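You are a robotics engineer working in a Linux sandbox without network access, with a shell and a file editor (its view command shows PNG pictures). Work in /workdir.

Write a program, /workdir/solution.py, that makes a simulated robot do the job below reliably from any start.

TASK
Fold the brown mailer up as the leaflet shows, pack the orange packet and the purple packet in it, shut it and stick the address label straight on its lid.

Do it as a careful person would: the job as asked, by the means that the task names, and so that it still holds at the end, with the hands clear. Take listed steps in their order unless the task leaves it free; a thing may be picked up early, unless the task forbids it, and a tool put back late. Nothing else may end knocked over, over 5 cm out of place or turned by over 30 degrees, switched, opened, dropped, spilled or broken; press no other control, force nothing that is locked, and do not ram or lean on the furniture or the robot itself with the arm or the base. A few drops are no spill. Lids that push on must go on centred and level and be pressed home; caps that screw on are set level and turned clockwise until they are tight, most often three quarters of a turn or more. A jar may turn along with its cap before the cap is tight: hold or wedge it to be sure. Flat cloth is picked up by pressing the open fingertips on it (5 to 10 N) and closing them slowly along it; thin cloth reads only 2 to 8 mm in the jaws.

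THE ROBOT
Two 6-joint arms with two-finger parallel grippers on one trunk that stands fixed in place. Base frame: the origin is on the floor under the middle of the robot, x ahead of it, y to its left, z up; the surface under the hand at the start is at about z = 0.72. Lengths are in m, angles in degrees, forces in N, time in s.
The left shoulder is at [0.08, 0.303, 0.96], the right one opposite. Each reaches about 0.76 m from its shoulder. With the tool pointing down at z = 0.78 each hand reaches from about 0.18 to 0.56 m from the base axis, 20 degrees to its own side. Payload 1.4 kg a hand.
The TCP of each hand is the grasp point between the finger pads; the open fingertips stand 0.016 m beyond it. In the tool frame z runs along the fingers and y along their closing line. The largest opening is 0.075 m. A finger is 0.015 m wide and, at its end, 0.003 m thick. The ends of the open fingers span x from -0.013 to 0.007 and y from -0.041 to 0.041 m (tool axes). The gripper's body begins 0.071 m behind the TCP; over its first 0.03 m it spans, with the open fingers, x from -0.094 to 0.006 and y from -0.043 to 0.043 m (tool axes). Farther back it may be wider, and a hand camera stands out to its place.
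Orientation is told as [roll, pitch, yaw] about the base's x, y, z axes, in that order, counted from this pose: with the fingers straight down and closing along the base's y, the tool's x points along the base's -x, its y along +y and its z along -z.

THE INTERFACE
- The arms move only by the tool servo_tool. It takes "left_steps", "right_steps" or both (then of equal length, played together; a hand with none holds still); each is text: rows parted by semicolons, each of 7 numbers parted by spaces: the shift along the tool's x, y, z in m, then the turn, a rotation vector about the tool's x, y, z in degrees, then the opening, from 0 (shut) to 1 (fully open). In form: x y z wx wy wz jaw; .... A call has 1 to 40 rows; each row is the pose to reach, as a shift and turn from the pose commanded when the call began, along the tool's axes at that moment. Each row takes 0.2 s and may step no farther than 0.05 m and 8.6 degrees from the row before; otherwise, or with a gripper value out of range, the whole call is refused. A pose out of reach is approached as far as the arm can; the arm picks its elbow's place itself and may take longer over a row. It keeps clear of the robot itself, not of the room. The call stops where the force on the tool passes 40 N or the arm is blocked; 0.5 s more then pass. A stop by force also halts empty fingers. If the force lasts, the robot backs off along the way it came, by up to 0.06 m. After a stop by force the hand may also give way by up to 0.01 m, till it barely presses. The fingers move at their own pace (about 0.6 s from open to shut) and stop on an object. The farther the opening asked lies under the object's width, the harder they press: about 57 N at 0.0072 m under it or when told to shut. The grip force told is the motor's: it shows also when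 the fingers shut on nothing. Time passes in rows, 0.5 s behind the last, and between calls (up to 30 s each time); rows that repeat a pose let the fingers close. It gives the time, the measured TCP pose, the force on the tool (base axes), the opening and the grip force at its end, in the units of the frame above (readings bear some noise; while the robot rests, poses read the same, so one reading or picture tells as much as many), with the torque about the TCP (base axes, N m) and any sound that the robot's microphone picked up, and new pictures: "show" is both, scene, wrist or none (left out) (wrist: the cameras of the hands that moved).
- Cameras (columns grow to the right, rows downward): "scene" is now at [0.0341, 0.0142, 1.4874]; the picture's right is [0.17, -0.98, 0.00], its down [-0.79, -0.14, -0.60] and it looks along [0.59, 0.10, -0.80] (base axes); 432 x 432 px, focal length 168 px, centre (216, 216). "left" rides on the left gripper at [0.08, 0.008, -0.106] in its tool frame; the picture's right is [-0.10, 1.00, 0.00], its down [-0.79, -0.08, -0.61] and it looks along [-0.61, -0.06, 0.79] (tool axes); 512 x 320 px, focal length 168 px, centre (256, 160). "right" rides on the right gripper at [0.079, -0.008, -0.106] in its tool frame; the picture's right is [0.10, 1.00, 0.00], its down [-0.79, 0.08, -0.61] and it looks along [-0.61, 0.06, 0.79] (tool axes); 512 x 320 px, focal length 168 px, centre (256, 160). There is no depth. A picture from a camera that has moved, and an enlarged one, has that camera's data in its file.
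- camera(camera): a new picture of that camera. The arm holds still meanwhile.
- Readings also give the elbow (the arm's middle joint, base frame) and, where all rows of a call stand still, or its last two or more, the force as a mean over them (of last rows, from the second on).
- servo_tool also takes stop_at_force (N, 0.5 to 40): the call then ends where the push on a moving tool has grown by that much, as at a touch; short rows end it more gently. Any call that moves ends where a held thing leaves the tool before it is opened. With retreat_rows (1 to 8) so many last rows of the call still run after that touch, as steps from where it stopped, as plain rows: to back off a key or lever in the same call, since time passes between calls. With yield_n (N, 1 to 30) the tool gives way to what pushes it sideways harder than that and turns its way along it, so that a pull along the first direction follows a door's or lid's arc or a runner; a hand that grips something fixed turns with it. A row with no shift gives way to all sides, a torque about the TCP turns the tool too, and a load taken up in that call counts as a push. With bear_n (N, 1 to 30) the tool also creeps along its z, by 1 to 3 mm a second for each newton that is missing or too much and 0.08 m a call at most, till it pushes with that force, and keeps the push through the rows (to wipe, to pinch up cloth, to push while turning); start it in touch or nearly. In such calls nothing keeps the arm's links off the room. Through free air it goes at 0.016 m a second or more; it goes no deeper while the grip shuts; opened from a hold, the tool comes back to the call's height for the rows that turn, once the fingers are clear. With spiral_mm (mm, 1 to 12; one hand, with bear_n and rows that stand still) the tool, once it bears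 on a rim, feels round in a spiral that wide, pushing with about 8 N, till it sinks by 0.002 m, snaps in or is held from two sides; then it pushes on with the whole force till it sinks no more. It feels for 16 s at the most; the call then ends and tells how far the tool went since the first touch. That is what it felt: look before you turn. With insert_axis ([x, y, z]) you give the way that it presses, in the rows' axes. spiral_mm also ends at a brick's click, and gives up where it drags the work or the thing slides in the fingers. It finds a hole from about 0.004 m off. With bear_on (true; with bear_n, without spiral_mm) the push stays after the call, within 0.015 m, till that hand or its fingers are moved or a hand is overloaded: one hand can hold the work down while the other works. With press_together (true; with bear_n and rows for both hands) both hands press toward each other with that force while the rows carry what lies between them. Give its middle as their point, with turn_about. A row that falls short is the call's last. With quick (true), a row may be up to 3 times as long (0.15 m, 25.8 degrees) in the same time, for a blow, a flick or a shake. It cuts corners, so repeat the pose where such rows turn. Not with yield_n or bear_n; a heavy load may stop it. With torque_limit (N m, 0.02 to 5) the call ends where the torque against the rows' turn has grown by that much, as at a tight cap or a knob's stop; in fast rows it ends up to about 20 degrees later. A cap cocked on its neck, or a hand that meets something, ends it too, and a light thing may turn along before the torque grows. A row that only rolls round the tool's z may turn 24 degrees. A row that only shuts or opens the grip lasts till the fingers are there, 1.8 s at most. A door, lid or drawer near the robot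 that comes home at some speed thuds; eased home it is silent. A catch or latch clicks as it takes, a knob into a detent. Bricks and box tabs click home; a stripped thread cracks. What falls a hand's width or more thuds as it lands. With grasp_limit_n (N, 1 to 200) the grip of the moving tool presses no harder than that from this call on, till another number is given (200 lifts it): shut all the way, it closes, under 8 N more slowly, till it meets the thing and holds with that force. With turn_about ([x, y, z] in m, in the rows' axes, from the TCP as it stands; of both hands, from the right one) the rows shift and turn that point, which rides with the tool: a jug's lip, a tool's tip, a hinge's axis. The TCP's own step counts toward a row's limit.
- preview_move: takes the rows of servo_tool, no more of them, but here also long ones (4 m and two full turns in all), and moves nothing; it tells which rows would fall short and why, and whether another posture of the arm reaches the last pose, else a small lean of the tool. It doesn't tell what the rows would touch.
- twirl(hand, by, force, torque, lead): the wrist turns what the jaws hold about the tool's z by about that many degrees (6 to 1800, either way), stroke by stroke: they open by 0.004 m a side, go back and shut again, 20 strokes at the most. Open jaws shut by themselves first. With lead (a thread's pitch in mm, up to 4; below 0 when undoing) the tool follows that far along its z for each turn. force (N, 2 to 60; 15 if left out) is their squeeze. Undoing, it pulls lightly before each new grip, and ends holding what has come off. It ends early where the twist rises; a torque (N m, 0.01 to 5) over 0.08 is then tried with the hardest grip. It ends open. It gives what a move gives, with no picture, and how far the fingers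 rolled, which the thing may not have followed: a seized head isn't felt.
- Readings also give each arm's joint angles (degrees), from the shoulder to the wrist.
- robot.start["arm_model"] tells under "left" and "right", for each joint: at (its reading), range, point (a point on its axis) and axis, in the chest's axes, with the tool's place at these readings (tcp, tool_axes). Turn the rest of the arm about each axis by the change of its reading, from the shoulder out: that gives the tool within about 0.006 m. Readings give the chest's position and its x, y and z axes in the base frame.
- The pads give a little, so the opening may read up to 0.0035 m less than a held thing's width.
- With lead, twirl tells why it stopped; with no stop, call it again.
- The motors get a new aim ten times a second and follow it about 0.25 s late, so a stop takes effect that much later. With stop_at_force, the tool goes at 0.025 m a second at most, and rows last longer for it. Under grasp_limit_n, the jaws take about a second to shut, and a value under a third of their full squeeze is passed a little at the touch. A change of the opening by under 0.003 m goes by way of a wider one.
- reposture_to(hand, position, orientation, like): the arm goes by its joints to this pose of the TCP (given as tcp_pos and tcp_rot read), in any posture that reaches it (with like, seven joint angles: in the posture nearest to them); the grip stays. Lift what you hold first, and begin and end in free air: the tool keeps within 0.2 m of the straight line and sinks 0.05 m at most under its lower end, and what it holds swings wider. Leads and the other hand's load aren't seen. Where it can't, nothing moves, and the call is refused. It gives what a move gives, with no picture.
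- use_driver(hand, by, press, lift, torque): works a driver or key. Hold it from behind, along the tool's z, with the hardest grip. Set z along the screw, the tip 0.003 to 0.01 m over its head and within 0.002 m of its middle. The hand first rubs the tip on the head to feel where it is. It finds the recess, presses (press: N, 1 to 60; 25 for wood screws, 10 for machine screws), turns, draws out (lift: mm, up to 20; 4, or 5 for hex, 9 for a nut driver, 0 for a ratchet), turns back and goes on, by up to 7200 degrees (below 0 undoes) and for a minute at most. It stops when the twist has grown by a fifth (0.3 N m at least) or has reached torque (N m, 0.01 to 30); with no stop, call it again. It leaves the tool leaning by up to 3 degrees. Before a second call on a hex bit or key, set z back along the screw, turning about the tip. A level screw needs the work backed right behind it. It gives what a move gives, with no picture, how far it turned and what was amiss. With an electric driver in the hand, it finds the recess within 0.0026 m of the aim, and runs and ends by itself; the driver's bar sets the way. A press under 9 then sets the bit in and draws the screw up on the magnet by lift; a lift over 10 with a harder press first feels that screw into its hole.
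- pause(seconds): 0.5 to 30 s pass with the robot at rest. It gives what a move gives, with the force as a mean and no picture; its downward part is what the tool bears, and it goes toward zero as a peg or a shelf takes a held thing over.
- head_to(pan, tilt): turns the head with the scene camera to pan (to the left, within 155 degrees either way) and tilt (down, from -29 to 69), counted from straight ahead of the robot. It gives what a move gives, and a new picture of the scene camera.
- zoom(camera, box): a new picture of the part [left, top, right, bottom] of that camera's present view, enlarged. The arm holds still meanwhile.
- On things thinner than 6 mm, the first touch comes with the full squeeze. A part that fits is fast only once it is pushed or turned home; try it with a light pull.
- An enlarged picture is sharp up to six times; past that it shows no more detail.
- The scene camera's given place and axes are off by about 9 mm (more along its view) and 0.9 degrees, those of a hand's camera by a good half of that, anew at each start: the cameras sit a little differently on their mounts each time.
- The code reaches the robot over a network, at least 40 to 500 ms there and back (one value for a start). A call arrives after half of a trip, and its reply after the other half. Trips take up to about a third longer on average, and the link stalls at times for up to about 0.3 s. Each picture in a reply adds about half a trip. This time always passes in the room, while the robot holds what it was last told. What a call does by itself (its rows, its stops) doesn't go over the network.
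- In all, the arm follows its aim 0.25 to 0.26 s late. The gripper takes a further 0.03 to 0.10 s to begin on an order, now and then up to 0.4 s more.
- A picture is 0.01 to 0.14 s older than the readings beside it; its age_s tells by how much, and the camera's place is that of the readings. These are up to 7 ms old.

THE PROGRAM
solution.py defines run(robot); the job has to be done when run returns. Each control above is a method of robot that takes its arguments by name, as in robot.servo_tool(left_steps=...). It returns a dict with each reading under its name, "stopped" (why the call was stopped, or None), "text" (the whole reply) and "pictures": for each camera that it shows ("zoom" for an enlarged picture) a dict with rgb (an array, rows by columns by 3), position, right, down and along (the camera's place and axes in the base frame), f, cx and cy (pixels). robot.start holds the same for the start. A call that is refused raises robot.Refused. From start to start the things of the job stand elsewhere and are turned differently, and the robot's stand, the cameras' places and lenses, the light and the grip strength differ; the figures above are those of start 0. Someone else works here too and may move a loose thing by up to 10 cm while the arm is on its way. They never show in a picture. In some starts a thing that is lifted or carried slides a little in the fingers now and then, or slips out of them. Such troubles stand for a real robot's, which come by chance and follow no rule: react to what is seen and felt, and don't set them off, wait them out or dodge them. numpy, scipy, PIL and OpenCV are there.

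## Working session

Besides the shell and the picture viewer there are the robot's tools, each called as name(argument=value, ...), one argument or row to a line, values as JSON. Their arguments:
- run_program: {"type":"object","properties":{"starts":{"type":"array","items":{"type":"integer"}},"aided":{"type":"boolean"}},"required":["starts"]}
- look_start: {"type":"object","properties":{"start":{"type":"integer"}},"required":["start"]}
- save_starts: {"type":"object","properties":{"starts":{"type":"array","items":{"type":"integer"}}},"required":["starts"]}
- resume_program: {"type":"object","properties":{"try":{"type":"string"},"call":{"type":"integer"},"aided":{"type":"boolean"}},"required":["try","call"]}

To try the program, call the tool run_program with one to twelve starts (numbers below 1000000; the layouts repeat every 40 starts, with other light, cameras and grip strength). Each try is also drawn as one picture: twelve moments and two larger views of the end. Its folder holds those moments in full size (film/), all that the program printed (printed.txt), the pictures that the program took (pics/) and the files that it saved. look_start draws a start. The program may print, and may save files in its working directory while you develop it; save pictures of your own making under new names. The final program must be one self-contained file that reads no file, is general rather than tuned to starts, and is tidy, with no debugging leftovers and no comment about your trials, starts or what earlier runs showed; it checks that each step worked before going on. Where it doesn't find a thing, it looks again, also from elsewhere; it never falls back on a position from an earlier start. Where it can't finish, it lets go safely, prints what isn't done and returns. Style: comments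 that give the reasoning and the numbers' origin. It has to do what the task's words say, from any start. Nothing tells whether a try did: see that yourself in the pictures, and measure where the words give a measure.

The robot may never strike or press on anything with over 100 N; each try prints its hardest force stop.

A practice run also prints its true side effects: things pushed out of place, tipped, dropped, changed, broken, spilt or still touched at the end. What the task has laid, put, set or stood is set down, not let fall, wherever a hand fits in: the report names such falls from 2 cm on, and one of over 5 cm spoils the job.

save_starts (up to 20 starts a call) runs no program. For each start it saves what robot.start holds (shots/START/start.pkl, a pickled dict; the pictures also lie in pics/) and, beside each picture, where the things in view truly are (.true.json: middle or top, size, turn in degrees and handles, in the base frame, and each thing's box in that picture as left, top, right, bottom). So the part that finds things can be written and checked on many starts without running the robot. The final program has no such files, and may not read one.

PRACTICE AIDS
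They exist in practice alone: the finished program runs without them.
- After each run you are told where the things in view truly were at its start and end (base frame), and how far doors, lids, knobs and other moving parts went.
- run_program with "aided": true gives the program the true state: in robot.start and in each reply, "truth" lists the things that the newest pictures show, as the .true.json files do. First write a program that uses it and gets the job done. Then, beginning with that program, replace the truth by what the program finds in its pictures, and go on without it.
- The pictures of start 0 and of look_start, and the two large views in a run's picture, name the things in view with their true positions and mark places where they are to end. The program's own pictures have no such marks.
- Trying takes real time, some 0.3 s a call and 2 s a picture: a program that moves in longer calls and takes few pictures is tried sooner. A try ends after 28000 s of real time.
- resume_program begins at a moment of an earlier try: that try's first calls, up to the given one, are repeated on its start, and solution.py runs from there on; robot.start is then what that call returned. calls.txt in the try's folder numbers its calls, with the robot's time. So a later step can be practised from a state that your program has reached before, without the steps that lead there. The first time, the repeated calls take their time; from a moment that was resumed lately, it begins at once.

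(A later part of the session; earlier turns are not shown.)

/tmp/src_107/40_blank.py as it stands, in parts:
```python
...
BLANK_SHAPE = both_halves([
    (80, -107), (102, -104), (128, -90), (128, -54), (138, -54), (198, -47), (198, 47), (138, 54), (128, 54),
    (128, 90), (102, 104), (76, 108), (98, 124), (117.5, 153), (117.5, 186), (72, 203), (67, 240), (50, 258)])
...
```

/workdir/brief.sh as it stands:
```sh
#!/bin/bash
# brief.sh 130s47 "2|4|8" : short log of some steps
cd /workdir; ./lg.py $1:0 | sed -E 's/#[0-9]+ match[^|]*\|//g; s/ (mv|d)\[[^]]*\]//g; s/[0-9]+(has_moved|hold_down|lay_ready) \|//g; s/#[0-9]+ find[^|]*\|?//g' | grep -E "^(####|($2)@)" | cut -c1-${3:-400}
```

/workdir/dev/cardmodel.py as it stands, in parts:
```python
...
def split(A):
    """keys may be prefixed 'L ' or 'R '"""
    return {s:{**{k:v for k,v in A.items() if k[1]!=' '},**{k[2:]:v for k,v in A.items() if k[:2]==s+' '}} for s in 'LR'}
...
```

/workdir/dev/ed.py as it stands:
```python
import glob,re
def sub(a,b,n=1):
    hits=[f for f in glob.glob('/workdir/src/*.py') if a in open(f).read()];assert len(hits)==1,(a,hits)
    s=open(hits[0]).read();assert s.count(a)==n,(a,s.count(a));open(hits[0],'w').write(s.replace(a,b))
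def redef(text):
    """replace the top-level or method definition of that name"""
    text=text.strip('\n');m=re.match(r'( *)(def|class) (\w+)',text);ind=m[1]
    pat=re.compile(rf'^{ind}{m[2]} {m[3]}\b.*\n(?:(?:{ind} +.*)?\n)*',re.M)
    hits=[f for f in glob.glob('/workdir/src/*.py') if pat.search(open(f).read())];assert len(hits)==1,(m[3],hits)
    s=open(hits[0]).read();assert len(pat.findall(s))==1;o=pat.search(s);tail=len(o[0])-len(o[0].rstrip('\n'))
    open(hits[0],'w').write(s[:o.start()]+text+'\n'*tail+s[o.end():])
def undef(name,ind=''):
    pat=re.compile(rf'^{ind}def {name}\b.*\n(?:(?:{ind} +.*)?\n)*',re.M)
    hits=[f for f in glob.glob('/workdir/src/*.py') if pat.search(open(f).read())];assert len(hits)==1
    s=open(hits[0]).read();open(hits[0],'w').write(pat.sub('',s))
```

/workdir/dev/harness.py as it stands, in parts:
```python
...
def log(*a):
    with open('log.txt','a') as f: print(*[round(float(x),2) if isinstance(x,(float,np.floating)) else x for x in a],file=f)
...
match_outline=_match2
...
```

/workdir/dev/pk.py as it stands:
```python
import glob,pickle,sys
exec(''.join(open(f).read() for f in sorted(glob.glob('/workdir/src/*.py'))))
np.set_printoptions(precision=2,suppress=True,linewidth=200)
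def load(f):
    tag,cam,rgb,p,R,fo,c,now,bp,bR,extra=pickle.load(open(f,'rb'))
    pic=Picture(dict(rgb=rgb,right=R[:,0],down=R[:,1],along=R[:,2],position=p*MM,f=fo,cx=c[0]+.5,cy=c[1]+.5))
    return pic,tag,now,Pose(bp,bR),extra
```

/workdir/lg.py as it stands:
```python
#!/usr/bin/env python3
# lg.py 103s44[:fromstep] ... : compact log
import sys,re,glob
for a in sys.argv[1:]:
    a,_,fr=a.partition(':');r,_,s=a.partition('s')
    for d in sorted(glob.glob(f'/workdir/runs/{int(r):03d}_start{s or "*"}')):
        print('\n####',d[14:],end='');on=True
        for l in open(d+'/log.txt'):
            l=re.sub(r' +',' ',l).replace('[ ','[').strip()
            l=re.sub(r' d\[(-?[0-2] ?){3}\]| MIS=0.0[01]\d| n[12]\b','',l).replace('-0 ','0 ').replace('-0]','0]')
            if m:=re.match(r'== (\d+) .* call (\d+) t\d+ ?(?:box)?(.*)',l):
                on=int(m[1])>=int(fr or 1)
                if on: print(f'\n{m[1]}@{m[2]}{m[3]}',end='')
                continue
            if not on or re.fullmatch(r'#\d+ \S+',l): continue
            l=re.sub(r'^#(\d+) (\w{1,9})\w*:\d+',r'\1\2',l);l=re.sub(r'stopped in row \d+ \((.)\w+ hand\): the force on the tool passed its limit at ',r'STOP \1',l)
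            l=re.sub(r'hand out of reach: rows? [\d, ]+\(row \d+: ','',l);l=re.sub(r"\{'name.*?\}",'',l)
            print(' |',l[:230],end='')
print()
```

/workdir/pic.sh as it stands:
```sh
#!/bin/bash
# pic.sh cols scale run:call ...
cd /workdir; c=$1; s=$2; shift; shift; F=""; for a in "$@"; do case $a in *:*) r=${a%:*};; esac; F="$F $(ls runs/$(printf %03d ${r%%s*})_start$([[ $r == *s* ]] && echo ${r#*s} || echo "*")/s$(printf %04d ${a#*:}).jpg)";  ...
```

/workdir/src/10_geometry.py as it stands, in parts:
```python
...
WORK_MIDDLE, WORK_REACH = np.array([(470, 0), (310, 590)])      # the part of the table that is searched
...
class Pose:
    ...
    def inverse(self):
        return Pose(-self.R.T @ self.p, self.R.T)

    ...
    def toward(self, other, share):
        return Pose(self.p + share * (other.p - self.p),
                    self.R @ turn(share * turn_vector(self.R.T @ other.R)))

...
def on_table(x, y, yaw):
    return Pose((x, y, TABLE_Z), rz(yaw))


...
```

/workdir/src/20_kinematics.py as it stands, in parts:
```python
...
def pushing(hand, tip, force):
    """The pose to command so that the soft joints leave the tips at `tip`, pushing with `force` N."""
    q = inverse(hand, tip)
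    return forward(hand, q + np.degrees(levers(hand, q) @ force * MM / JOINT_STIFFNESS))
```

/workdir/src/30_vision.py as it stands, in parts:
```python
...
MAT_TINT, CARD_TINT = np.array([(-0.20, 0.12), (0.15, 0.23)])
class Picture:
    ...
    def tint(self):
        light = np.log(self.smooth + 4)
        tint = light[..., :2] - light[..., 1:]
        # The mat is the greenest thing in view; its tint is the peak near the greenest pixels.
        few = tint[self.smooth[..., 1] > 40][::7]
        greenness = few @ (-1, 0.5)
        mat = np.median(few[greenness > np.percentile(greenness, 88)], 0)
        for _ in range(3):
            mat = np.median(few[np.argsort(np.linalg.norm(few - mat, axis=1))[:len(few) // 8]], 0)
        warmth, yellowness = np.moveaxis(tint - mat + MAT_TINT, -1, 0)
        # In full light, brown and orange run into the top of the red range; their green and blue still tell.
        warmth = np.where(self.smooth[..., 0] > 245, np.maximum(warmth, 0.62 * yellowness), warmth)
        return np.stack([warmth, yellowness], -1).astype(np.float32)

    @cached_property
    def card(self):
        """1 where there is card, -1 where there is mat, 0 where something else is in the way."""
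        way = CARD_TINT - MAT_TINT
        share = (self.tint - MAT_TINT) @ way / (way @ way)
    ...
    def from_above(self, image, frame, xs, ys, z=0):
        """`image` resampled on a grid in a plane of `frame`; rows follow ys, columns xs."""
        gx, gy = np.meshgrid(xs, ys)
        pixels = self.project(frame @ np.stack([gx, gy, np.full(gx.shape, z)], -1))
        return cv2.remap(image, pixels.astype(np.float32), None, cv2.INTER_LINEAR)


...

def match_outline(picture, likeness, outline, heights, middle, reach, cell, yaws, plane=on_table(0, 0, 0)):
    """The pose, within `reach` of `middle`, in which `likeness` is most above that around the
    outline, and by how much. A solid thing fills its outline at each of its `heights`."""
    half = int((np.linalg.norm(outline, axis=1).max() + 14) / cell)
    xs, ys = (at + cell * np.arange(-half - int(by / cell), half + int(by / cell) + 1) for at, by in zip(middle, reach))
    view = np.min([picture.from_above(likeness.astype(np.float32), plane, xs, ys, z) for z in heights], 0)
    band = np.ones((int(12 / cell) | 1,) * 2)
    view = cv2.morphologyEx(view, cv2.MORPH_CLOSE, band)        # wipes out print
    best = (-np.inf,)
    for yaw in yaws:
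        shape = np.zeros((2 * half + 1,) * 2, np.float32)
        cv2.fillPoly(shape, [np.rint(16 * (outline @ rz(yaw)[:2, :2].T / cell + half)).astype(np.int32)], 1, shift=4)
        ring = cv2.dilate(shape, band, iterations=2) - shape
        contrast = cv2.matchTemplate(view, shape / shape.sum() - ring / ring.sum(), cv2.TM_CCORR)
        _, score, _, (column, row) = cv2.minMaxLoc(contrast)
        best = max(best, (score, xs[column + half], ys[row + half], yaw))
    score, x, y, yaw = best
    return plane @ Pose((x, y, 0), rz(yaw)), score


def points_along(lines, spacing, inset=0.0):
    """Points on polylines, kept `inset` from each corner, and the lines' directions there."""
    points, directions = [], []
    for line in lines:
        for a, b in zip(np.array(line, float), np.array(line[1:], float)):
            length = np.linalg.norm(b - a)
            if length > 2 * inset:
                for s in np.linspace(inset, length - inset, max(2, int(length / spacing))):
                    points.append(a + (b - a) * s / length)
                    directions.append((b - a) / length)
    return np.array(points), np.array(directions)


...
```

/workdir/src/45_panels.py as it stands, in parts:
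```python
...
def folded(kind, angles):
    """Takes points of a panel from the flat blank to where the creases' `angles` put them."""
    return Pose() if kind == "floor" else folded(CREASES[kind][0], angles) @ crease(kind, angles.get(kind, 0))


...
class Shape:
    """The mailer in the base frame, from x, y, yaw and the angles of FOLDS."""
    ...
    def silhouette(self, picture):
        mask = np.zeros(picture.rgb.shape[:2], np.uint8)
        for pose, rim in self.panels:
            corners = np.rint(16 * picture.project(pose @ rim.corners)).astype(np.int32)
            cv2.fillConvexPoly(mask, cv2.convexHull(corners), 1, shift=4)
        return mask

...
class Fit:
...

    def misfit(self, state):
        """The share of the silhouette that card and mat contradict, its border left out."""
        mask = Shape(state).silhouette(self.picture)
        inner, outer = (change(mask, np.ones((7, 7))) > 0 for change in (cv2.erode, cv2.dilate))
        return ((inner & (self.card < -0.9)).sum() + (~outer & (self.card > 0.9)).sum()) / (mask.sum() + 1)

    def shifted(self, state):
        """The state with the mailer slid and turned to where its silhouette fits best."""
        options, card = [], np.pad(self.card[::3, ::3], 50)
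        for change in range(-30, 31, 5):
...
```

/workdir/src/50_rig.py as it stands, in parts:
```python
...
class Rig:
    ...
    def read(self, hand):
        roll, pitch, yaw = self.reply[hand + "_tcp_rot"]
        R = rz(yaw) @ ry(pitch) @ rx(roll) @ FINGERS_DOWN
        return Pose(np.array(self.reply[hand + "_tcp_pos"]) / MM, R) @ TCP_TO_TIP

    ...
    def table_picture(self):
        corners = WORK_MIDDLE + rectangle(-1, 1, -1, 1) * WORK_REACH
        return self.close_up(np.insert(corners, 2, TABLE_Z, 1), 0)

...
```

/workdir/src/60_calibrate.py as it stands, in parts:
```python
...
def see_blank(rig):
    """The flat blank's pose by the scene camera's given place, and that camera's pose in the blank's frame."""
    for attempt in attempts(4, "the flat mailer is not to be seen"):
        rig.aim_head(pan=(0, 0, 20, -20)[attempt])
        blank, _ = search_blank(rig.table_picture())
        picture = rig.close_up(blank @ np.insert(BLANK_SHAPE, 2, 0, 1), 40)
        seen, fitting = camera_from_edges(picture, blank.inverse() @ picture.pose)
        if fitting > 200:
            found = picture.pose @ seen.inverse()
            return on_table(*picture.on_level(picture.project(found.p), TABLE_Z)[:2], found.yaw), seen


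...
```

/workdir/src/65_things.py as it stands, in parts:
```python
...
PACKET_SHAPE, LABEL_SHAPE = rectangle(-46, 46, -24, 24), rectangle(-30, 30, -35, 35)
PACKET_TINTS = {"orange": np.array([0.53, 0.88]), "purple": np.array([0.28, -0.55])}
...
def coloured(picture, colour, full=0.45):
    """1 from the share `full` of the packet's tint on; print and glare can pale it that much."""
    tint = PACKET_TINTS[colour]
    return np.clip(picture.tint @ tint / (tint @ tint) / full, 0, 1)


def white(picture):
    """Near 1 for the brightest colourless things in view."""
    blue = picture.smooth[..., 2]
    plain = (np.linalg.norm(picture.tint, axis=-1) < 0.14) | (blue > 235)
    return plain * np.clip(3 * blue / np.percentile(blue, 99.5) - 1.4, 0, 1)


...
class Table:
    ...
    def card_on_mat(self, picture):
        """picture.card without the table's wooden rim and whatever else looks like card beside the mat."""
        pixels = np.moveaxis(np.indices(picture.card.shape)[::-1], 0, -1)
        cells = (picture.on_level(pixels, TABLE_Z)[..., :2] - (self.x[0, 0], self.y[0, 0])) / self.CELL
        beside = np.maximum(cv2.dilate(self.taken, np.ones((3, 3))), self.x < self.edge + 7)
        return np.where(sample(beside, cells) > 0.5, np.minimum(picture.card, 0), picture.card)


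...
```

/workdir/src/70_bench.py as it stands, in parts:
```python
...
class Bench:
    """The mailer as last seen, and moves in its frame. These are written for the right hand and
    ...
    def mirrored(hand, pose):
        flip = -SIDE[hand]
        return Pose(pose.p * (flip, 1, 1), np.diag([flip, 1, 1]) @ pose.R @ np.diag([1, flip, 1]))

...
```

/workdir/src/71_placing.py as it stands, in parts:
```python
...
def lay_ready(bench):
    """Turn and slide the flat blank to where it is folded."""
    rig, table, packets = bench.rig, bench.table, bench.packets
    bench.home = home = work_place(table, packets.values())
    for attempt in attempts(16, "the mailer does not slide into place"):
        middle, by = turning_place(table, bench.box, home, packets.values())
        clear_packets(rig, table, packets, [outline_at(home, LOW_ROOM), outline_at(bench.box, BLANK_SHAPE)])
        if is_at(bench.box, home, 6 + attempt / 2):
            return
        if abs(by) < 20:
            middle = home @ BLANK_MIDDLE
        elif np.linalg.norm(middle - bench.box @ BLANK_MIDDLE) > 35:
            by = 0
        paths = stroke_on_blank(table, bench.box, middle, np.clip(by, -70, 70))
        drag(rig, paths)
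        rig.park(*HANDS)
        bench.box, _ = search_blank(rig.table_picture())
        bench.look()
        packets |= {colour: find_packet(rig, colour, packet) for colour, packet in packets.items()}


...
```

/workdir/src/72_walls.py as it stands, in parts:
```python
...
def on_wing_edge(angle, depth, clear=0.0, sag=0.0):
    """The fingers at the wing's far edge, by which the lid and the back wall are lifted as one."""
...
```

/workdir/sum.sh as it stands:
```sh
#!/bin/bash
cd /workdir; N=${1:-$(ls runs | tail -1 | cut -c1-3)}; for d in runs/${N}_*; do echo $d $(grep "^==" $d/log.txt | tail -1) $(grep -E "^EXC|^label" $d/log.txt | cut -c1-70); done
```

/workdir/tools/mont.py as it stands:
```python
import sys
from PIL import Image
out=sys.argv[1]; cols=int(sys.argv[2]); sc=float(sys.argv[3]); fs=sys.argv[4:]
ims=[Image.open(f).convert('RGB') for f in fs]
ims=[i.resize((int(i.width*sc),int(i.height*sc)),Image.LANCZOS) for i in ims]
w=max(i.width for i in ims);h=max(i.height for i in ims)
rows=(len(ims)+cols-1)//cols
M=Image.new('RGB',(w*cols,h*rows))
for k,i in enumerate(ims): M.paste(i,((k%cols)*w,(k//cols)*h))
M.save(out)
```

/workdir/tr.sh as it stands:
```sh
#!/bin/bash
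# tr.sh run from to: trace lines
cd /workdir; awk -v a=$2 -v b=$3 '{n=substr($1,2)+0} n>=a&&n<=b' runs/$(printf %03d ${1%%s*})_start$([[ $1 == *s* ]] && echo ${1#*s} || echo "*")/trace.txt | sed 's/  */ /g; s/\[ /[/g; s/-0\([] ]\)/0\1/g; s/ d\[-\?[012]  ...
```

```bash
cd /workdir && cat > /tmp/t1.py <<'E'
exec(open('/workdir/dev/pk.py').read())
import re,inspect
src=open('/workdir/src/30_vision.py').read()
t=src[src.index('def match_outline'):src.index('def points_along')]
old=t[t.index('    view = np.min('):t.index('    best = (-np.inf')]
new='''    band = np.ones((int(12 / cell) | 1,) * 2)
    # Closing wipes out print.
    view = np.min([cv2.morphologyEx(picture.from_above(likeness.astype(np.float32), plane, xs, ys, z), cv2.MORPH_CLOSE, band)
                   for z in heights], 0)
'''
exec(t.replace(old,new).replace('def match_outline','def match2'))
def job(a):
    d,n,colour,pos=a;out=[]
    p,tag,now,*_=load(f'{d}/s{n:04d}.pkl');q,*_=load(f'{d}/s{n-1:04d}.pkl')
    for m in (match_outline,match2):
        c,sc=m(q,coloured(q,colour),PACKET_SHAPE,(0,16),WORK_MIDDLE,WORK_REACH,4,range(0,180,12))
        f,sf=m(p,coloured(p,colour),PACKET_SHAPE,(0,16),pos[:2],(6,6),.7,pos[2]+np.arange(-4,5))
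        out+=[np.linalg.norm(c.p-f.p),sc,sf,np.linalg.norm(f.p[:2]-pos[:2])]
    return d[-12:],colour,np.array(out)
J={}
for d in sorted(glob.glob('/workdir/runs/1[2-4]*')):
    try: L=open(d+'/log.txt').read()
    except: continue
    for m in re.finditer(r'#(\d+) find (\w+) packet \[ *(-?\d+) +(-?\d+)\] (-?\d+) c\S+ n2',L):
        J.setdefault((d.split('start')[1],m[2]),(d,int(m[1]),m[2],np.array([int(m[i]) for i in (3,4,5)],float)))
J[0]=('/workdir/runs/146_start216',31,'orange',np.array([446,312,0.]))
from multiprocessing import Pool
R=Pool().map(job,list(J.values()))
for c in ('orange','purple'):
    A=np.array([r[2] for r in R if r[1]==c]);print(c,len(A));print(np.percentile(A,[0,10,50,90,100],axis=0))
print(R[-1])
E
nproc; time python3 /tmp/t1.py
```

```text
2
orange 66
[[  0.     0.26   0.     0.     0.     0.26   0.     0.  ]
 [  1.     0.66   0.87   0.     1.     0.74   0.92   0.  ]
 [  1.97   0.76   0.93   0.7    1.97   0.84   0.94   0.7 ]
 [  3.25   0.86   0.94   0.99   3.25   0.89   0.95   0.99]
 [918.39   0.89   0.96   7.92 918.39   0.91   0.96   7.92]]
purple 67
[[0.3  0.72 0.92 0.   0.3  0.81 0.96 0.  ]
 [0.9  0.78 0.95 0.   0.9  0.83 0.96 0.  ]
 [1.41 0.83 0.96 0.7  1.41 0.86 0.97 0.7 ]
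 [2.8  0.87 0.97 0.99 2.8  0.89 0.97 0.99]
 [3.71 0.89 0.98 0.99 3.71 0.91 0.98 0.99]]
('146_start216', 'orange', array([18.45,  0.65,  0.36,  5.77, 18.45,  0.84,  0.59,  5.77]))
real	0m11.525s
user	0m20.103s
sys	0m1.495s
```

```bash
cd /workdir && sed -n '1,/^exec(t.replace/p' /tmp/t1.py > /tmp/t2.py && cat >> /tmp/t2.py <<'E'
p,tag,now,box,_=load('/workdir/runs/146_start216/s0031.pkl');print(box.p,box.yaw,p.pose.p)
ims=[]
for m in (match_outline,match2):
    f,sf=m(p,coloured(p,'orange'),PACKET_SHAPE,(0,16),(430,310),(35,35),.7,np.arange(-6,7));print(f.p,f.yaw,sf)
xs=np.arange(350,500,.5);ys=np.arange(260,360,.5)
ims=[p.from_above(coloured(p,'orange').astype('f4'),on_table(0,0,0),xs,ys,z)*255 for z in (0,16)]
cv2.imwrite('/tmp/m.png',np.hstack(ims+[np.minimum(*ims)]).astype('u1'))
E
python3 /tmp/t2.py
```

```text
[420.76  47.46 720.  ] -108.0288557160219 [   7.95    1.14 1477.98]
[424.4 312.8 720. ] 3.0000000000000004 0.6379135847091675
[424.4 312.8 720. ] 3.0000000000000004 0.8719799518585205
```

```bash
cd /workdir && sed -n '1,/^exec(t.replace/p' /tmp/t1.py > /tmp/t2.py && cat >> /tmp/t2.py <<'E'
d='/workdir/runs/146_start216'
for m in re.finditer(r'#(\d+) match likeliest:1 \[ *(-?\d+) +(-?\d+)\] (\d+)',open(d+'/log.txt').read()):
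    n,x,y,a=map(int,m.groups());p,*_=load(f'{d}/s{n+1:04d}.pkl')
    print(n,x,y,[round(f(p,coloured(p,'orange'),PACKET_SHAPE,(0,16),(x,y),(15,15),.7,a+np.arange(-15,16))[1],2) for f in (match_outline,match2)])
# share of silhouette seen as card, in all looks
S=[]
for f in sorted(glob.glob('/workdir/runs/14[36]*/s*.pkl'))[::2]:
    if 'state' in f: continue
    e=pickle.load(open(f,'rb'))
    if e[-1]:
        p,tag,*_=load(f);mask=Shape(e[-1]['state']).silhouette(p)>0
        S.append((round(float((e[-1]['card'][mask]>0.5).mean()),2),tag,f[14:]))
print(len(S));print(*sorted(S)[:10],sep='\n')
E
python3 /tmp/t2.py
```

```text
30 422 312 [0.64, 0.87]
33 470 208 [0.31, 0.31]
35 470 208 [0.31, 0.31]
37 362 536 [0.56, 0.56]
39 502 540 [0.5, 0.5]
41 262 -268 [0.5, 0.5]
43 626 -40 [0.3, 0.3]
45 262 -268 [0.5, 0.5]
47 606 -496 [0.05, 0.05]
49 358 540 [0.56, 0.57]
51 354 -128 [0.37, 0.37]
634
(0.32, 'has_moved:4', '143_start139/s0422.pkl')
(0.33, 'has_moved:4', '146_start212/s0401.pkl')
(0.34, 'hold_down:17', '143_start137/s0411.pkl')
(0.35, 'has_moved:4', '143_start110/s0389.pkl')
(0.36, 'has_moved:4', '143_start116/s0390.pkl')
(0.37, 'has_moved:4', '143_start122/s0345.pkl')
(0.37, 'has_moved:4', '143_start146/s0422.pkl')
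(0.37, 'has_moved:4', '146_start213/s0380.pkl')
(0.38, 'has_moved:4', '146_start214/s0283.pkl')
(0.38, 'hold_down:17', '143_start145/s0457.pkl')
```

```bash
cd /workdir && python3 - <<'E'
exec(open('dev/ed.py').read())
sub('''    view = np.min([picture.from_above(likeness.astype(np.float32), plane, xs, ys, z) for z in heights], 0)
    band = np.ones((int(12 / cell) | 1,) * 2)
    view = cv2.morphologyEx(view, cv2.MORPH_CLOSE, band)        # wipes out print
''','''    views = [picture.from_above(likeness.astype(np.float32), plane, xs, ys, z) for z in heights]
    band = np.ones((int(12 / cell) | 1,) * 2)
    view = np.min([cv2.morphologyEx(view, cv2.MORPH_CLOSE, band) for view in views], 0)     # closing wipes out print
''')
sub('''        # In full light, brown and orange run into the top of the red range; their green and blue still tell.
        warmth = np.where(self.smooth[..., 0] > 245, np.maximum(warmth, 0.62 * yellowness), warmth)
        return np.stack([warmth, yellowness], -1).astype(np.float32)
''','''        # In full light, brown and orange run into the top of the red range; their green and blue still tell.
        red, green, blue = np.moveaxis(self.smooth, -1, 0)
        tint = np.stack([np.where(red > 245, np.maximum(warmth, 0.62 * yellowness), warmth), yellowness], -1)
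        # In an overexposed picture green does too. There, only the mat keeps its red under the top.
        washed = (green > 250) & (blue < 235) & (np.median(green) > 195)
        tint[washed] = np.where(red[washed, None] > 250, np.maximum(tint[washed], CARD_TINT), MAT_TINT)
        return tint.astype(np.float32)
''')
redef('''
def search_blank(picture, card):
    """Rough pose of the flat blank, by where `card` is above 0 in the picture."""
    return match_outline(picture, card > 0, BLANK_SHAPE, (0,), WORK_MIDDLE, WORK_REACH, 4, range(0, 360, 4))[0]
''')
sub('''        blank, _ = search_blank(rig.table_picture())
''','''        picture = rig.table_picture()
        blank = search_blank(picture, picture.card)
''')
sub('''        bench.box, _ = search_blank(rig.table_picture())
''','''        picture = rig.table_picture()
        bench.box = search_blank(picture, table.card_on_mat(picture))
''')
redef('''
    def misfit(self, state):
        """The share of the silhouette that card and mat contradict, its border left out. The hands
        hide two thirds of it at the most, so it counts too if less than a fifth shows as card."""
        mask = Shape(state).silhouette(self.picture)
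        inner, outer = (change(mask, np.ones((7, 7))) > 0 for change in (cv2.erode, cv2.dilate))
        card, mat, area = self.card > 0.9, self.card < -0.9, mask.sum() + 1
        return ((inner & mat).sum() + (~outer & card).sum()) / area + max(0, 0.2 - (outer & card).sum() / area)
''')
E
python3 - <<'E'
exec(open('/workdir/dev/pk.py').read())
ims=[]
for f in ('146_start221/s0003','146_start221/s0050'):
    p,tag,*_=load(f'/workdir/runs/{f}.pkl');print(np.median(p.smooth[...,1]),search_blank(p,p.card).p)
    ims.append(np.hstack([p.rgb[100:300],np.repeat((p.card[100:300,:,None]+1)*127,3,2)]))
cv2.imwrite('/tmp/m.png',np.vstack(ims)[...,::-1].astype('u1'))
# how often is the median over 195 in other starts; hand-camera share
import collections
C=collections.Counter();S=[]
for f in glob.glob('/workdir/runs/14[136]*/s0*.pkl'):
    e=pickle.load(open(f,'rb'))
    if np.median(e[2][::4,::4,1])>195: C[f.split('/')[3],e[0].split(':')[0]]+=1
    if e[-1] and e[2].shape[0]!=e[2].shape[1]:
        p,tag,*_=load(f);mask=Shape(e[-1]['state']).silhouette(p)>0;S.append(round(float((e[-1]['card'][mask]>0.9).mean()),2))
print(C,sorted(S)[:8])
E
```

```text
224.17114 [486.  16. 720.]
225.29375 [386.  60. 720.]
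Counter({('146_start221', 'find'): 4, ('146_start221', 'search_blank'): 4, ('146_start221', 'likeliest'): 2, ('143_start110', 'take_label'): 1, ('141_start111', 'pack'): 1}) [0.74, 0.75, 0.75, 0.76, 0.77, 0.77, 0.77, 0.78]
```

View /tmp/m.png

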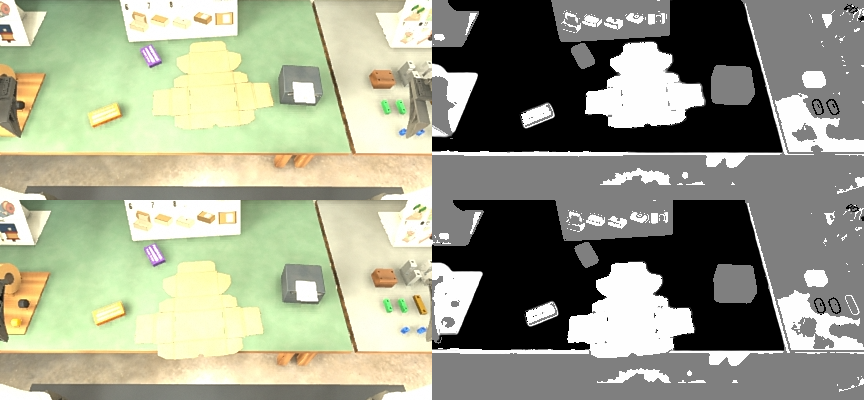

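```bash
cd /workdir && python3 - <<'E'
exec(open('/workdir/dev/pk.py').read())
import re,collections
C=collections.defaultdict(list)
for d in glob.glob('runs/1[34][01346]_*'):
    if d[5:8] not in('130','133','134','141','143','146'): continue
    L=open(d+'/log.txt').read()
    for m in re.finditer(r'#(\d+) (match \w+|find \w+).*? c(-?\d\.\d+)',L): C[m[2]].append((float(m[3]),d[5:].replace('_start','s')+':'+m[1]))
for k,v in C.items():
    if 'likel' not in k: print(k,len(v),' '.join(f'{a}@{b}' for a,b in sorted(v)[:9]),'med',np.median([a for a,b in v]))
for d,w in (('143_start110','take_label'),('141_start111','pack')):
  for m in re.finditer(rf'#(\d+) match {w}:\d+ \[ *(-?\d+) +(-?\d+)\] (-?\d+) c(\S+)',open(f'runs/{d}/log.txt').read()):
    n,x,y,a=map(int,m.groups()[:4]);p,*_=load(f'runs/{d}/s{n:04d}.pkl')
    r=match_outline(p,white(p),LABEL_SHAPE,(75,),(x,y),(10,10),.7,a+np.arange(-5,6)) if w!='pack' else max((match_outline(p,coloured(p,c),PACKET_SHAPE,(0,16),(x,y),(10,10),1,a+np.arange(-5,6)) for c in PACKET_TINTS),key=lambda r:r[1])
    print(m[0],r[0].p,r[1],np.median(p.smooth[...,1]))
E
```

```text
find orange 122 0.3@130s54:52 0.65@133s90:96 0.66@133s90:196 0.67@133s90:146 0.67@133s90:246 0.67@133s90:288 0.67@133s90:543 0.68@133s90:52 0.81@134s96:31 med 0.93
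find purple 138 0.93@130s45:33 0.93@134s91:368 0.94@130s53:33 0.94@130s53:54 0.94@130s73:33 0.94@134s100:33 0.94@134s104:33 0.94@143s153:33 0.94@146s205:33 med 0.97
match pack 127 0.8@141s139:433 0.81@143s139:454 0.85@133s90:545 0.85@141s115:331 0.85@146s200:306 0.86@133s89:384 0.86@133s91:338 0.86@133s91:362 0.86@133s91:374 med 0.92
match is_packed 127 0.0@133s82:422 0.0@146s208:351 0.03@141s139:464 0.19@133s91:346 0.19@133s91:358 0.19@133s91:370 0.19@133s91:382 0.19@133s91:394 0.19@133s91:406 med 0.55
find label 61 0.9@130s54:468 0.9@141s111:508 0.91@134s104:469 0.91@134s96:453 0.91@146s215:433 0.92@130s45:388 0.92@133s82:502 0.93@130s46:457 0.93@133s92:485 med 0.95
match take_label 61 0.78@143s137:544 0.8@133s89:496 0.8@146s210:538 0.81@146s200:429 0.82@146s209:534 0.84@134s108:434 0.85@133s97:507 0.86@133s80:436 0.86@143s146:566 med 0.93
match see_label 132 0.0@130s45:417 0.0@130s45:445 0.0@130s45:473 0.0@130s45:501 0.0@130s46:483 0.0@130s46:486 0.0@130s53:456 0.0@130s53:459 0.06@130s45:414 med 0.875
#578 match take_label:11 [ 566 -253] -85 c0.91 [ 565.3 -253.   720. ] 0.9044288396835327 201.05392
#402 match pack:13 [335 306] 76 c0.91 [335. 306. 720.] 0.906303882598877 203.9986
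#420 match pack:13 [435 309] -23 c0.92 [434. 309. 720.] 0.9190775752067566 188.75354
```

```bash
cd /workdir && grep -h "see_label" runs/14[136]*/log.txt | sed 's/.* c//' | cut -c1-4 | sort | head -12 | tr '\n' ' '; echo; ./brief.sh 146 "2|3|4|6|7|9|10|11|12|14|15|18" 330 | sed -E 's/[0-9]+(raise_fro|raise_bac|break_bac|turn_ears|raise_sid|right_wal|roll_side|fold_wing|shut_mail)//g; s/[LR][fb]e=-?[0-9]( |\|)/\1/g; s/[LR][fb]e=-[0-9]+//g' | tr -s ' ' | cut -c1-190 | head -130
```

```text
0.81 0.81 0.81 0.82 0.83 0.83 0.83 0.83 0.83 0.84 0.84 0.84 
#### 146_start200
2@72 [363 105] -87 | F=7 | F=13 | F=21 | F=45 | F=89 
3@117 [375 107] -88 | B=23
4@133 [369 108] -88 | B=80 | B=89 
6@150 [366 109] -87 | 155hold_down | F=82 B=78 Rfe=92 Rbe=86
7@174 [371 106] -87 | 180hold_down | B=73 Lfe=99 Lbe=87
9@199 [376 110] -88 | Lo=50 Lt=32
10@218 [377 115] -88 | F=89 B=90 | ! 231 roll_over:29 heard: click, click | Lfe=89 Lo=90 Lt=82 Li=98
11@234 [378 115] -88 | Ro=47 Rt=37
12@253 [382 112] -87 | ! 260 roll_over:30 heard: click, click | Ro=89 Rt=82 Ri=98
14@275 [409 66] -93 | Rw=93
15@288 [409 66] -93 | Lw=96
18@337 [405 67] -92 | MIS=0.115 Lid=35 Tk=34 | MIS=0.079 Tk=67 | MIS=0.062 | MIS=0.032 Lid=97 Tk=90 | Tk=96
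#### 146_start205
2@67 [379 51] -86 | F=9 | F=17 | F=28 | F=46 | F=87 | 119square_up
3@119 [387 54] -87 | B=23
4@135 [380 56] -87 | 149hold_down MIS=0.040 F=112 B=-7 Lw=-5 | ! limit 152 break_back_crease:13 left 27 of 34 | ! limit 153 break_back_crease:14 left 3 of 4 | ! limit 157 break_back_crease:2
6@238 [380 59] -89 | 243hold_down | F=82 B=77 Rfe=90 Rbe=86
7@262 [384 56] -89 | 268hold_down | B=72 Lfe=93 Lbe=84
9@288 [389 60] -89 | Lo=49 Lt=35
10@301 [391 64] -90 | F=88 B=89 | ! 314 roll_over:29 STOP l42 N | ! 315 roll_over:29 heard: click, click | ! 315 roll_over:29 STOP l46 N | Lbe=89 Lo=90 Lt=82 Li=98
11@319 [394 64] -90 | 331square_up | Ro=48 Rt=38
12@349 [383 51] -89 | ! 356 roll_over:30 heard: click, click | Ro=89 Rt=82 Ri=98
14@369 [403 51] -91 | Rw=92
15@382 [404 51] -91 | Lw=97
18@432 [402 51] -91 | Lid=36 Tk=33 | Tk=68 | Lid=88 Tk=89 | Tk=94
#### 146_start208
2@72 [378 33] -84 | F=14 | F=21 | F=44 | F=88 
3@109 [388 36] -86 | B=22
4@125 [381 36] -87 | B=79 | B=83 | 
6@159 [377 32] -89 | F=81 B=73 Rfe=91 Rbe=85
7@183 [381 29] -89 | Lfe=95 Lbe=85
9@208 [385 31] -90 | Lo=49 Lt=33
10@221 [387 33] -91 | F=88 B=86 | ! 234 roll_over:29 heard: click, click | Lfe=89 Lo=90 Lt=82 Li=98
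11@237 [388 33] -91 | 248square_up | Ro=48 Rt=37
12@266 [384 26] -89 | ! 274 roll_over:28 stopped in row 2 (right hand): the held thing left the tool | ! 279 roll_over:29 heard: click, click | Rbe=89 Ro=89 Rt=82 Ri=98
14@295 [403 27] -91 | Rw=95
15@308 [403 27] -91 | Lw=98
18@369 [401 27] -90 | MIS=0.025 Lid=35 Tk=33 | Tk=69 | Lid=87 Tk=92 | Lid=96 Tk=84
#### 146_start209
2@145 [382 70] -85 | F=6 | F=16 | F=26 | F=46 | F=88 
3@188 [387 74] -88 | B=23
4@204 [382 75] -88 | B=80 | B=84 | B=89 
6@239 [376 70] -89 | 244hold_down | F=80 B=78 Rfe=90 Rbe=87
7@263 [381 67] -89 | 269hold_down | B=72 Lfe=96 Lbe=86
9@289 [386 70] -90 | Lo=49 Lt=37
10@302 [388 72] -90 | F=89 B=90 | ! 315 roll_over:29 heard: click, click | Lfe=89 Lo=90 Lt=82 Li=98
11@318 [388 73] -91 | 329square_up | Ro=48 Rt=36
12@353 [386 62] -90 | ! 361 roll_over:28 stopped in row 2 (right hand): the held thing left the tool | ! 363 roll_over:29 heard: click, click | Ro=89 Rt=82 Ri=98
14@379 [402 58] -92 | B=86 Rw=92
15@393 [402 58] -92 | Lw=98
18@442 [398 58] -91 | MIS=0.052 Lid=34 Tk=39 | MIS=0.021 Tk=67 | B=90 | Lid=86 Tk=95 | Lid=95 Tk=90
#### 146_start210
2@145 [380 41] -86 | F=9 | F=15 | F=23 | F=27 | 187square_up | F=46 | F=87 
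3@209 [384 46] -88 | B=21
4@225 [375 47] -88 | B=79 | B=88 
6@241 [373 47] -87 | 246hold_down | F=80 B=78 Rfe=93 Rbe=86
7@265 [374 46] -88 | 271hold_down | B=73 Lfe=97 Lbe=83
9@290 [377 49] -88 | Lo=49 Lt=33 Rfe=88
10@309 [379 52] -88 | F=87 B=88 | ! 322 roll_over:29 heard: click, click | Lfe=89 Lbe=89 Lo=89 Lt=82 Li=98
11@325 [379 52] -88 | Ro=49 Rt=38
12@344 [381 49] -88 | ! 350 roll_over:29 heard: click, click | Ro=89 Rt=82 Ri=98
14@364 [408 49] -92 | Rw=92
15@378 [409 49] -92 | Lw=94
18@444 [406 49] -92 | Lid=35 Tk=34 | 460has_moved MIS=0.021 | Tk=68 | Lid=89 Tk=90 | Tk=95 | 515has_moved MIS=0.021
#### 146_start212
2@179 [379 66] -84 | F=14 | F=25 | F=46 | F=87 
3@221 [386 71] -86 | B=23
4@237 [380 71] -87 | B=79 | B=86 
6@253 [378 71] -86 | 258hold_down | F=80 B=75 Rfe=91 Rbe=86
7@277 [380 70] -86 | 283hold_down | Lfe=94 Lbe=89
9@301 [383 73] -86 | Lo=49 Lt=36 Rfe=87
10@314 [385 78] -86 | F=87 B=87 | ! 326 roll_over:28 stopped in row 2 (left hand): the held thing left the tool | ! 327 roll_over:28 stopped in row 1 (left hand): the held thing left the too
11@333 [386 79] -86 | 345square_up | Ro=48 Rt=35
12@363 [381 49] -89 | ! 370 roll_over:29 heard: click, click | Ro=89 Rt=82 Ri=98
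14@386 [405 52] -92 | Rw=91
15@399 [405 52] -92 | Lw=98
18@448 [403 52] -91 | MIS=0.036 Lid=35 Tk=38 | Tk=67 | Lid=122 Tk=87 Rw=96 | Lid=96 Tk=92
#### 146_start213
2@87 [364 49] -86 | F=4 | | F=16 | F=23 | | 136square_up | F=46 | F=87 | 169square_up
3@169 [371 55] -87 | B=22
4@185 [367 54] -88 | 199hold_down MIS=0.033 F=69 B=-7 | B=31 | F=87 | B=79 | B=84
6@245 [376 31] -90 | F=79 B=72 Rfe=90 Rbe=89
7@268 [379 28] -91 | Lfe=92 Lbe=88
9@292 [383 32] -91 | Lo=49 Lt=35
10@305 [384 34] -91 | F=87 B=85 | ! 318 roll_over:29 heard: click, click | Lo=89 Lt=82 Li=98
11@321 [385 34] -91 | Ro=49 Rt=38
12@340 [388 30] -91 | ! 345 roll_over:28 stopped in row 2 (right hand): the held thing left the tool | ! 346 roll_over:28 stopped in row 1 (right hand): the held thing left the tool | ! 348 
14@364 [401 29] -92 | Rw=94
15@378 [401 29] -92 | Lw=98
18@427 [400 29] -91 | ! 436 crease_lid:10 right the arm would meet the robot's body; short by 0.003 m and 0.0 degrees) | MIS=0.036 Lid=33 Tk=35 | B=89 Tk=69 | ! 478 shut_lid:13 stopped in ro
#### 146_start214
2@53 [379 28] -84 | F=12 | F=21 | F=45 | F=87 
3@89 [388 30] -85 | B=23
4@105 [381 30] -86 | B=79 | | B=84
6@138 [377 30] -89 | F=80 B=74 Rfe=91 Rbe=85
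7@162 [382 25] -89 | B=69 Lfe=97 Lbe=85
9@187 [387 29] -90 | Lo=46 Lt=37
10@200 [388 31] -89 | F=88 B=85 | ! 213 roll_over:29 heard: click, click | Lfe=89 Lo=89 Lt=82 Li=98
11@216 [389 32] -89 | 227square_up | Ro=47 Rt=37
12@245 [388 23] -89 | ! 250 roll_over:28 stopped in row 2 (right hand): the held thing left the tool | ! 252 roll_over:29 heard: click, click | Ro=89 Rt=82 Ri=98
14@268 [402 22] -91 | Rw=95
15@281 [402 22] -91 | Lw=98
18@330 [397 22] -90 | MIS=0.040 Lid=34 Tk=31 | Tk=71 | Lid=88 Tk=92 | 393has_moved
#### 146_start215
2@81 [383 62] -85 | F=8 | F=15 | F=26 | F=46 | F=88 | 134square_up
3@134 [388 65] -86 | B=23
4@150 [380 66] -87 | B=80 | B=87 
6@166 [379 67] -86 | 171hold_down | F=83 B=76 Rfe=91 Rbe=85
7@190 [383 64] -87 | 196hold_down | B=72 Lfe=94 Lbe=86
9@215 [386 68] -87 | ! 227 carry_side_up:20 STOP r40 N | Lo=49 Lt=36
10@230 [388 71] -87 | F=89 B=87 | ! 243 roll_over:29 heard: click, click | Lfe=89 Lo=89 Lt=82 Li=98
11@246 [388 71] -87 | 258square_up | Ro=49 Rt=37
12@276 [383 62] -89 | ! 285 roll_over:29 heard: click, click | Rbe=89 Ro=89 Rt=82 Ri=98
14@299 [408 56] -92 | Rw=91
15@313 [408 56] -92 | Lw=98
18@362 [402 57] -90 | MIS=0.043 Lid=37 Tk=33 | Tk=68 | Lid=86 Tk=99 | Lid=99 Tk=87
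#### 146_start216
#### 146_start218
2@122 [383 62] -86 | F=14 | F=21 | F=45 | F=87 | 176square_up
3@176 [388 63] -86 | B=23
4@192 [380 63] -86 | B=79 | B=87 
6@218 [376 60] -88 | 223hold_down | F=82 B=73 Rfe=91 Rbe=84
7@242 [381 57] -89 | 248hold_down | Lfe=94 Lbe=89
9@266 [383 60] -89 | Lo=49 Lt=34
10@279 [384 65] -89 | F=88 B=88 | ! 292 roll_over:29 heard: click, click | Lfe=89 Lo=89 Lt=82 Li=98
11@295 [385 65] -89 | Ro=48 Rt=36
12@314 [390 62] -88 | ! 322 roll_over:28 stopped in row 2 (right hand): the held thing left the tool | ! 326 roll_over:28 heard: click, click | Rbe=89 Ro=89 Rt=82 Ri=98
14@331 [392 61] -88 | Rw=91
15@347 [391 61] -88 | Lw=97
```

```bash
cd /workdir && for s in 205 213 218 208; do ./lg.py 146s$s:4 | grep -E "^(####|4@)" | sed -E 's/! limit [^|]*\|//g' | cut -c1-1100; done; ./tr.sh 146s205 135 150 | cut -c1-130; ./pic.sh 3 0.7 146s205:135 141 149 146s213:185 191 199
```

```text
#### 146_start205
4@135 [380 56] -87 | 149hold_down mv[4 22 1] MIS=0.040 F=112 B=-7 Lfe=1 Lbe=-22 Lw=-5 Rfe=-20 Rbe=-26 |    158break_bac mv[-3 1 -1] F=83 B=19 Lfe=-13 Lbe=1 Lw=0 Rfe=-13 Rbe=1 | 161has_moved F=87 B=14 | 166hold_down mv[4 18 1] MIS=0.044 F=105 B=-6 Lfe=0 Lbe=-19 Lw=-6 Lo=4 Rfe=-19 Rbe=-22 |   175break_bac mv[-3 1 -1] F=78 B=18 Lfe=-12 Lbe=1 Lw=0 Rfe=-13 Rbe=1 | 178has_moved F=82 B=13 | 183hold_down mv[4 16 1] MIS=0.044 F=99 B=-6 Lfe=0 Lbe=-17 Lw=-5 Rfe=-19 Rbe=-22 | ! 184 break_back_crease:11 STOP l46 N |  195break_bac mv[-3 1 -1] F=70 B=7 Lfe=-9 Lbe=1 Lw=0 Rfe=-9 Rbe=1 | 205break_bac F=87 Lfe=-14 Rfe=-14 | 208has_moved mv[-1 6 0] F=97 B=-3 | 211hold_down Lbe=-5 |  222break_bac F=87 B=26 Lbe=1 Lo=0 | 228raise_bac B=80 | 237raise_bac B=88 Lbe=-10 Rbe=-10
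#### 146_start213
4@185 [367 54] -88 | 199hold_down mv[-2 22 0] MIS=0.033 F=69 B=-7 Lfe=-5 Lbe=-27 Rfe=-5 | 210break_bac mv[-3 -8 -2] B=31 Lfe=-12 Lbe=0 Rfe=-12 | 220break_bac mv[0 3 -1] F=87 | 226raise_bac B=79 | 234raise_bac mv[0 -4 1] B=84
#### 146_start218
4@192 [380 63] -86 | 198raise_bac B=79 | 207raise_bac B=87 Lbe=-8 Rbe=-9
#### 146_start208
4@125 [381 36] -87 | 131raise_bac B=79 | 139raise_bac mv[-1 -8 2] B=83 | 148raise_bac mv[-1 -6 2]
#136 swing_back_wall:1 |l [87 213 39] e[-1 2 0] F[-2 7 -2] H21
#138 swing_back_wall:4 |l [88 -45 80] e[0 -1 0] F[-1 5 -2] H20
#140 swing_back_wall:7 |l [158 110 139] e[1 1 -1] F[-2 7 -1] H20
#142 break_back_crease:10 |r [171 -34 120] e[1 1 0] F[-2 6 -1] w72.4
#143 break_back_crease:10 |r [47 79 89] e[-1 3 1] F[5 -7 0]
#145 break_back_crease:10 |r [50 78 14] e[2 2 2] F[0 -1 3]
#146 break_back_crease:10 |r [50 72 -1] e[-19 19 21] F[3 -1 26]
#150 break_back_crease:11 |l [50 -41 31] e[0 1 2] F[0 2 1] w35.8 H25
```

View /tmp/m.png

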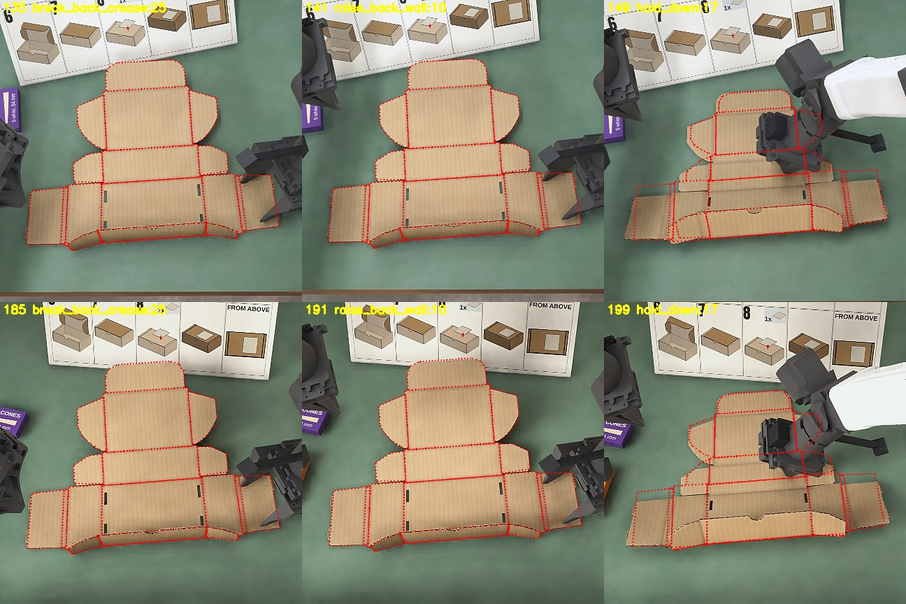

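```bash
cd /workdir && for d in runs/1{30,33,34,41,43,46}_*; do awk '/^== 4 /{f=1} /^== 5 /{f=0} f&&/break_back_crease/{c++} END{if(c)print FILENAME}' $d/log.txt; done; python3 - <<'E'
exec(open('dev/pk.py').read())
box=on_table(380,56,-87);h='left'
def cmd(pose,force):
    f=box.R@(np.array(force)*(-1,1,1));return Bench.mirrored(h,box.inverse()@pushing(h,box@Bench.mirrored(h,pose),f))
rest=23
A=[cmd(on_wing_edge(rest,30),(0,0,0))]+[cmd(on_wing_edge(a,np.interp(a,(rest,90),(30,22)),sag=7),-1.5*Y) for a in np.linspace(rest,137,10)]
for i,s in ((0,0),(0,.5),(1,0),(1,.3),(1,.6),(2,0),(3,0),(4,0),(5,0),(6,0)):
    P=A[i].toward(A[i+1],s);nom=np.interp(i+s,range(11),[rest,*np.linspace(rest,137,10)])
    print(i,s,round(nom),P.p.round(),[ (P.inverse()@(folded('wing',{'back':b})@(86,197.4,1.5))).round(1) for b in (nom-4,nom,nom+4,nom+8)])
E
./tr.sh 144s153 263 268
```

```text
runs/141_start109/log.txt
runs/141_start118/log.txt
runs/143_start121/log.txt
runs/143_start137/log.txt
runs/146_start205/log.txt
runs/146_start213/log.txt
0 0 23 [ 87. 211.  39.] [array([  9.6,  -1. , -22.2]), array([  6.1,  -0. , -31.6]), array([  3.2,   0.8, -41.3]), array([  1.1,   1.5, -51.1])]
0 0.5 23 [ 88. 206.  41.] [array([  7.8,  -0.3, -16.4]), array([  4.5,   0.7, -25.9]), array([  1.7,   1.5, -35.6]), array([ -0.3,   2.1, -45.5])]
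1 0 23 [ 88. 201.  44.] [array([  6. ,   0.5, -10.7]), array([  2.7,   1.4, -20.2]), array([  0.1,   2.1, -29.9]), array([ -1.8,   2.7, -39.8])]
1 0.3 27 [ 87. 195.  53.] [array([ 3.8,  0.5, -9.7]), array([  1.2,   1.4, -19.4]), array([ -0.6,   2.2, -29.3]), array([ -1.8,   2.9, -39.4])]
1 0.6 31 [ 86. 189.  61.] [array([ 2.1,  0.3, -8.9]), array([  0.4,   1.3, -18.8]), array([ -0.7,   2.1, -28.9]), array([ -1. ,   2.8, -38.9])]
2 0 36 [ 85. 182.  72.] [array([ 0.8, -0.3, -8.2]), array([  0.1,   0.8, -18.3]), array([  0.1,   1.8, -28.3]), array([  0.8,   2.6, -38.4])]
3 0 48 [ 84. 155.  93.] [array([-6. ,  0.3, -7.5]), array([ -3.2,   1.1, -17.2]), array([  0.1,   1.7, -26.7]), array([  4.1,   2.2, -36. ])]
4 0 61 [ 83. 124. 110.] [array([-12. ,   1.2,  -8.9]), array([ -6.2,   1.5, -17.2]), array([  0.1,   1.6, -25. ]), array([  7. ,   1.6, -32.5])]
5 0 74 [ 83.  91. 121.] [array([-16.7,   2.2, -12.1]), array([ -8.5,   1.9, -18. ]), array([  0.1,   1.5, -23.3]), array([  9. ,   0.9, -28.1])]
6 0 86 [ 83.  56. 125.] [array([-19.5,   3. , -16.6]), array([ -9.8,   2.3, -19.4]), array([  0. ,   1.4, -21.6]), array([ 10. ,   0.4, -23.2])]
#263 swing_back_wall:1 |l [87 214 36] e[-1 2 2] F[-2 8 -3] H23
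#265 swing_back_wall:4 Lid=10 Lo=0 Lw=3 |l [87 -41 81] e[0 3 0] F[1 5 1] H24
#267 swing_back_wall:7 Lid=1 Lw=2 |l [158 111 138] e[1 1 -1] F[-1 -1 -3] H23
```

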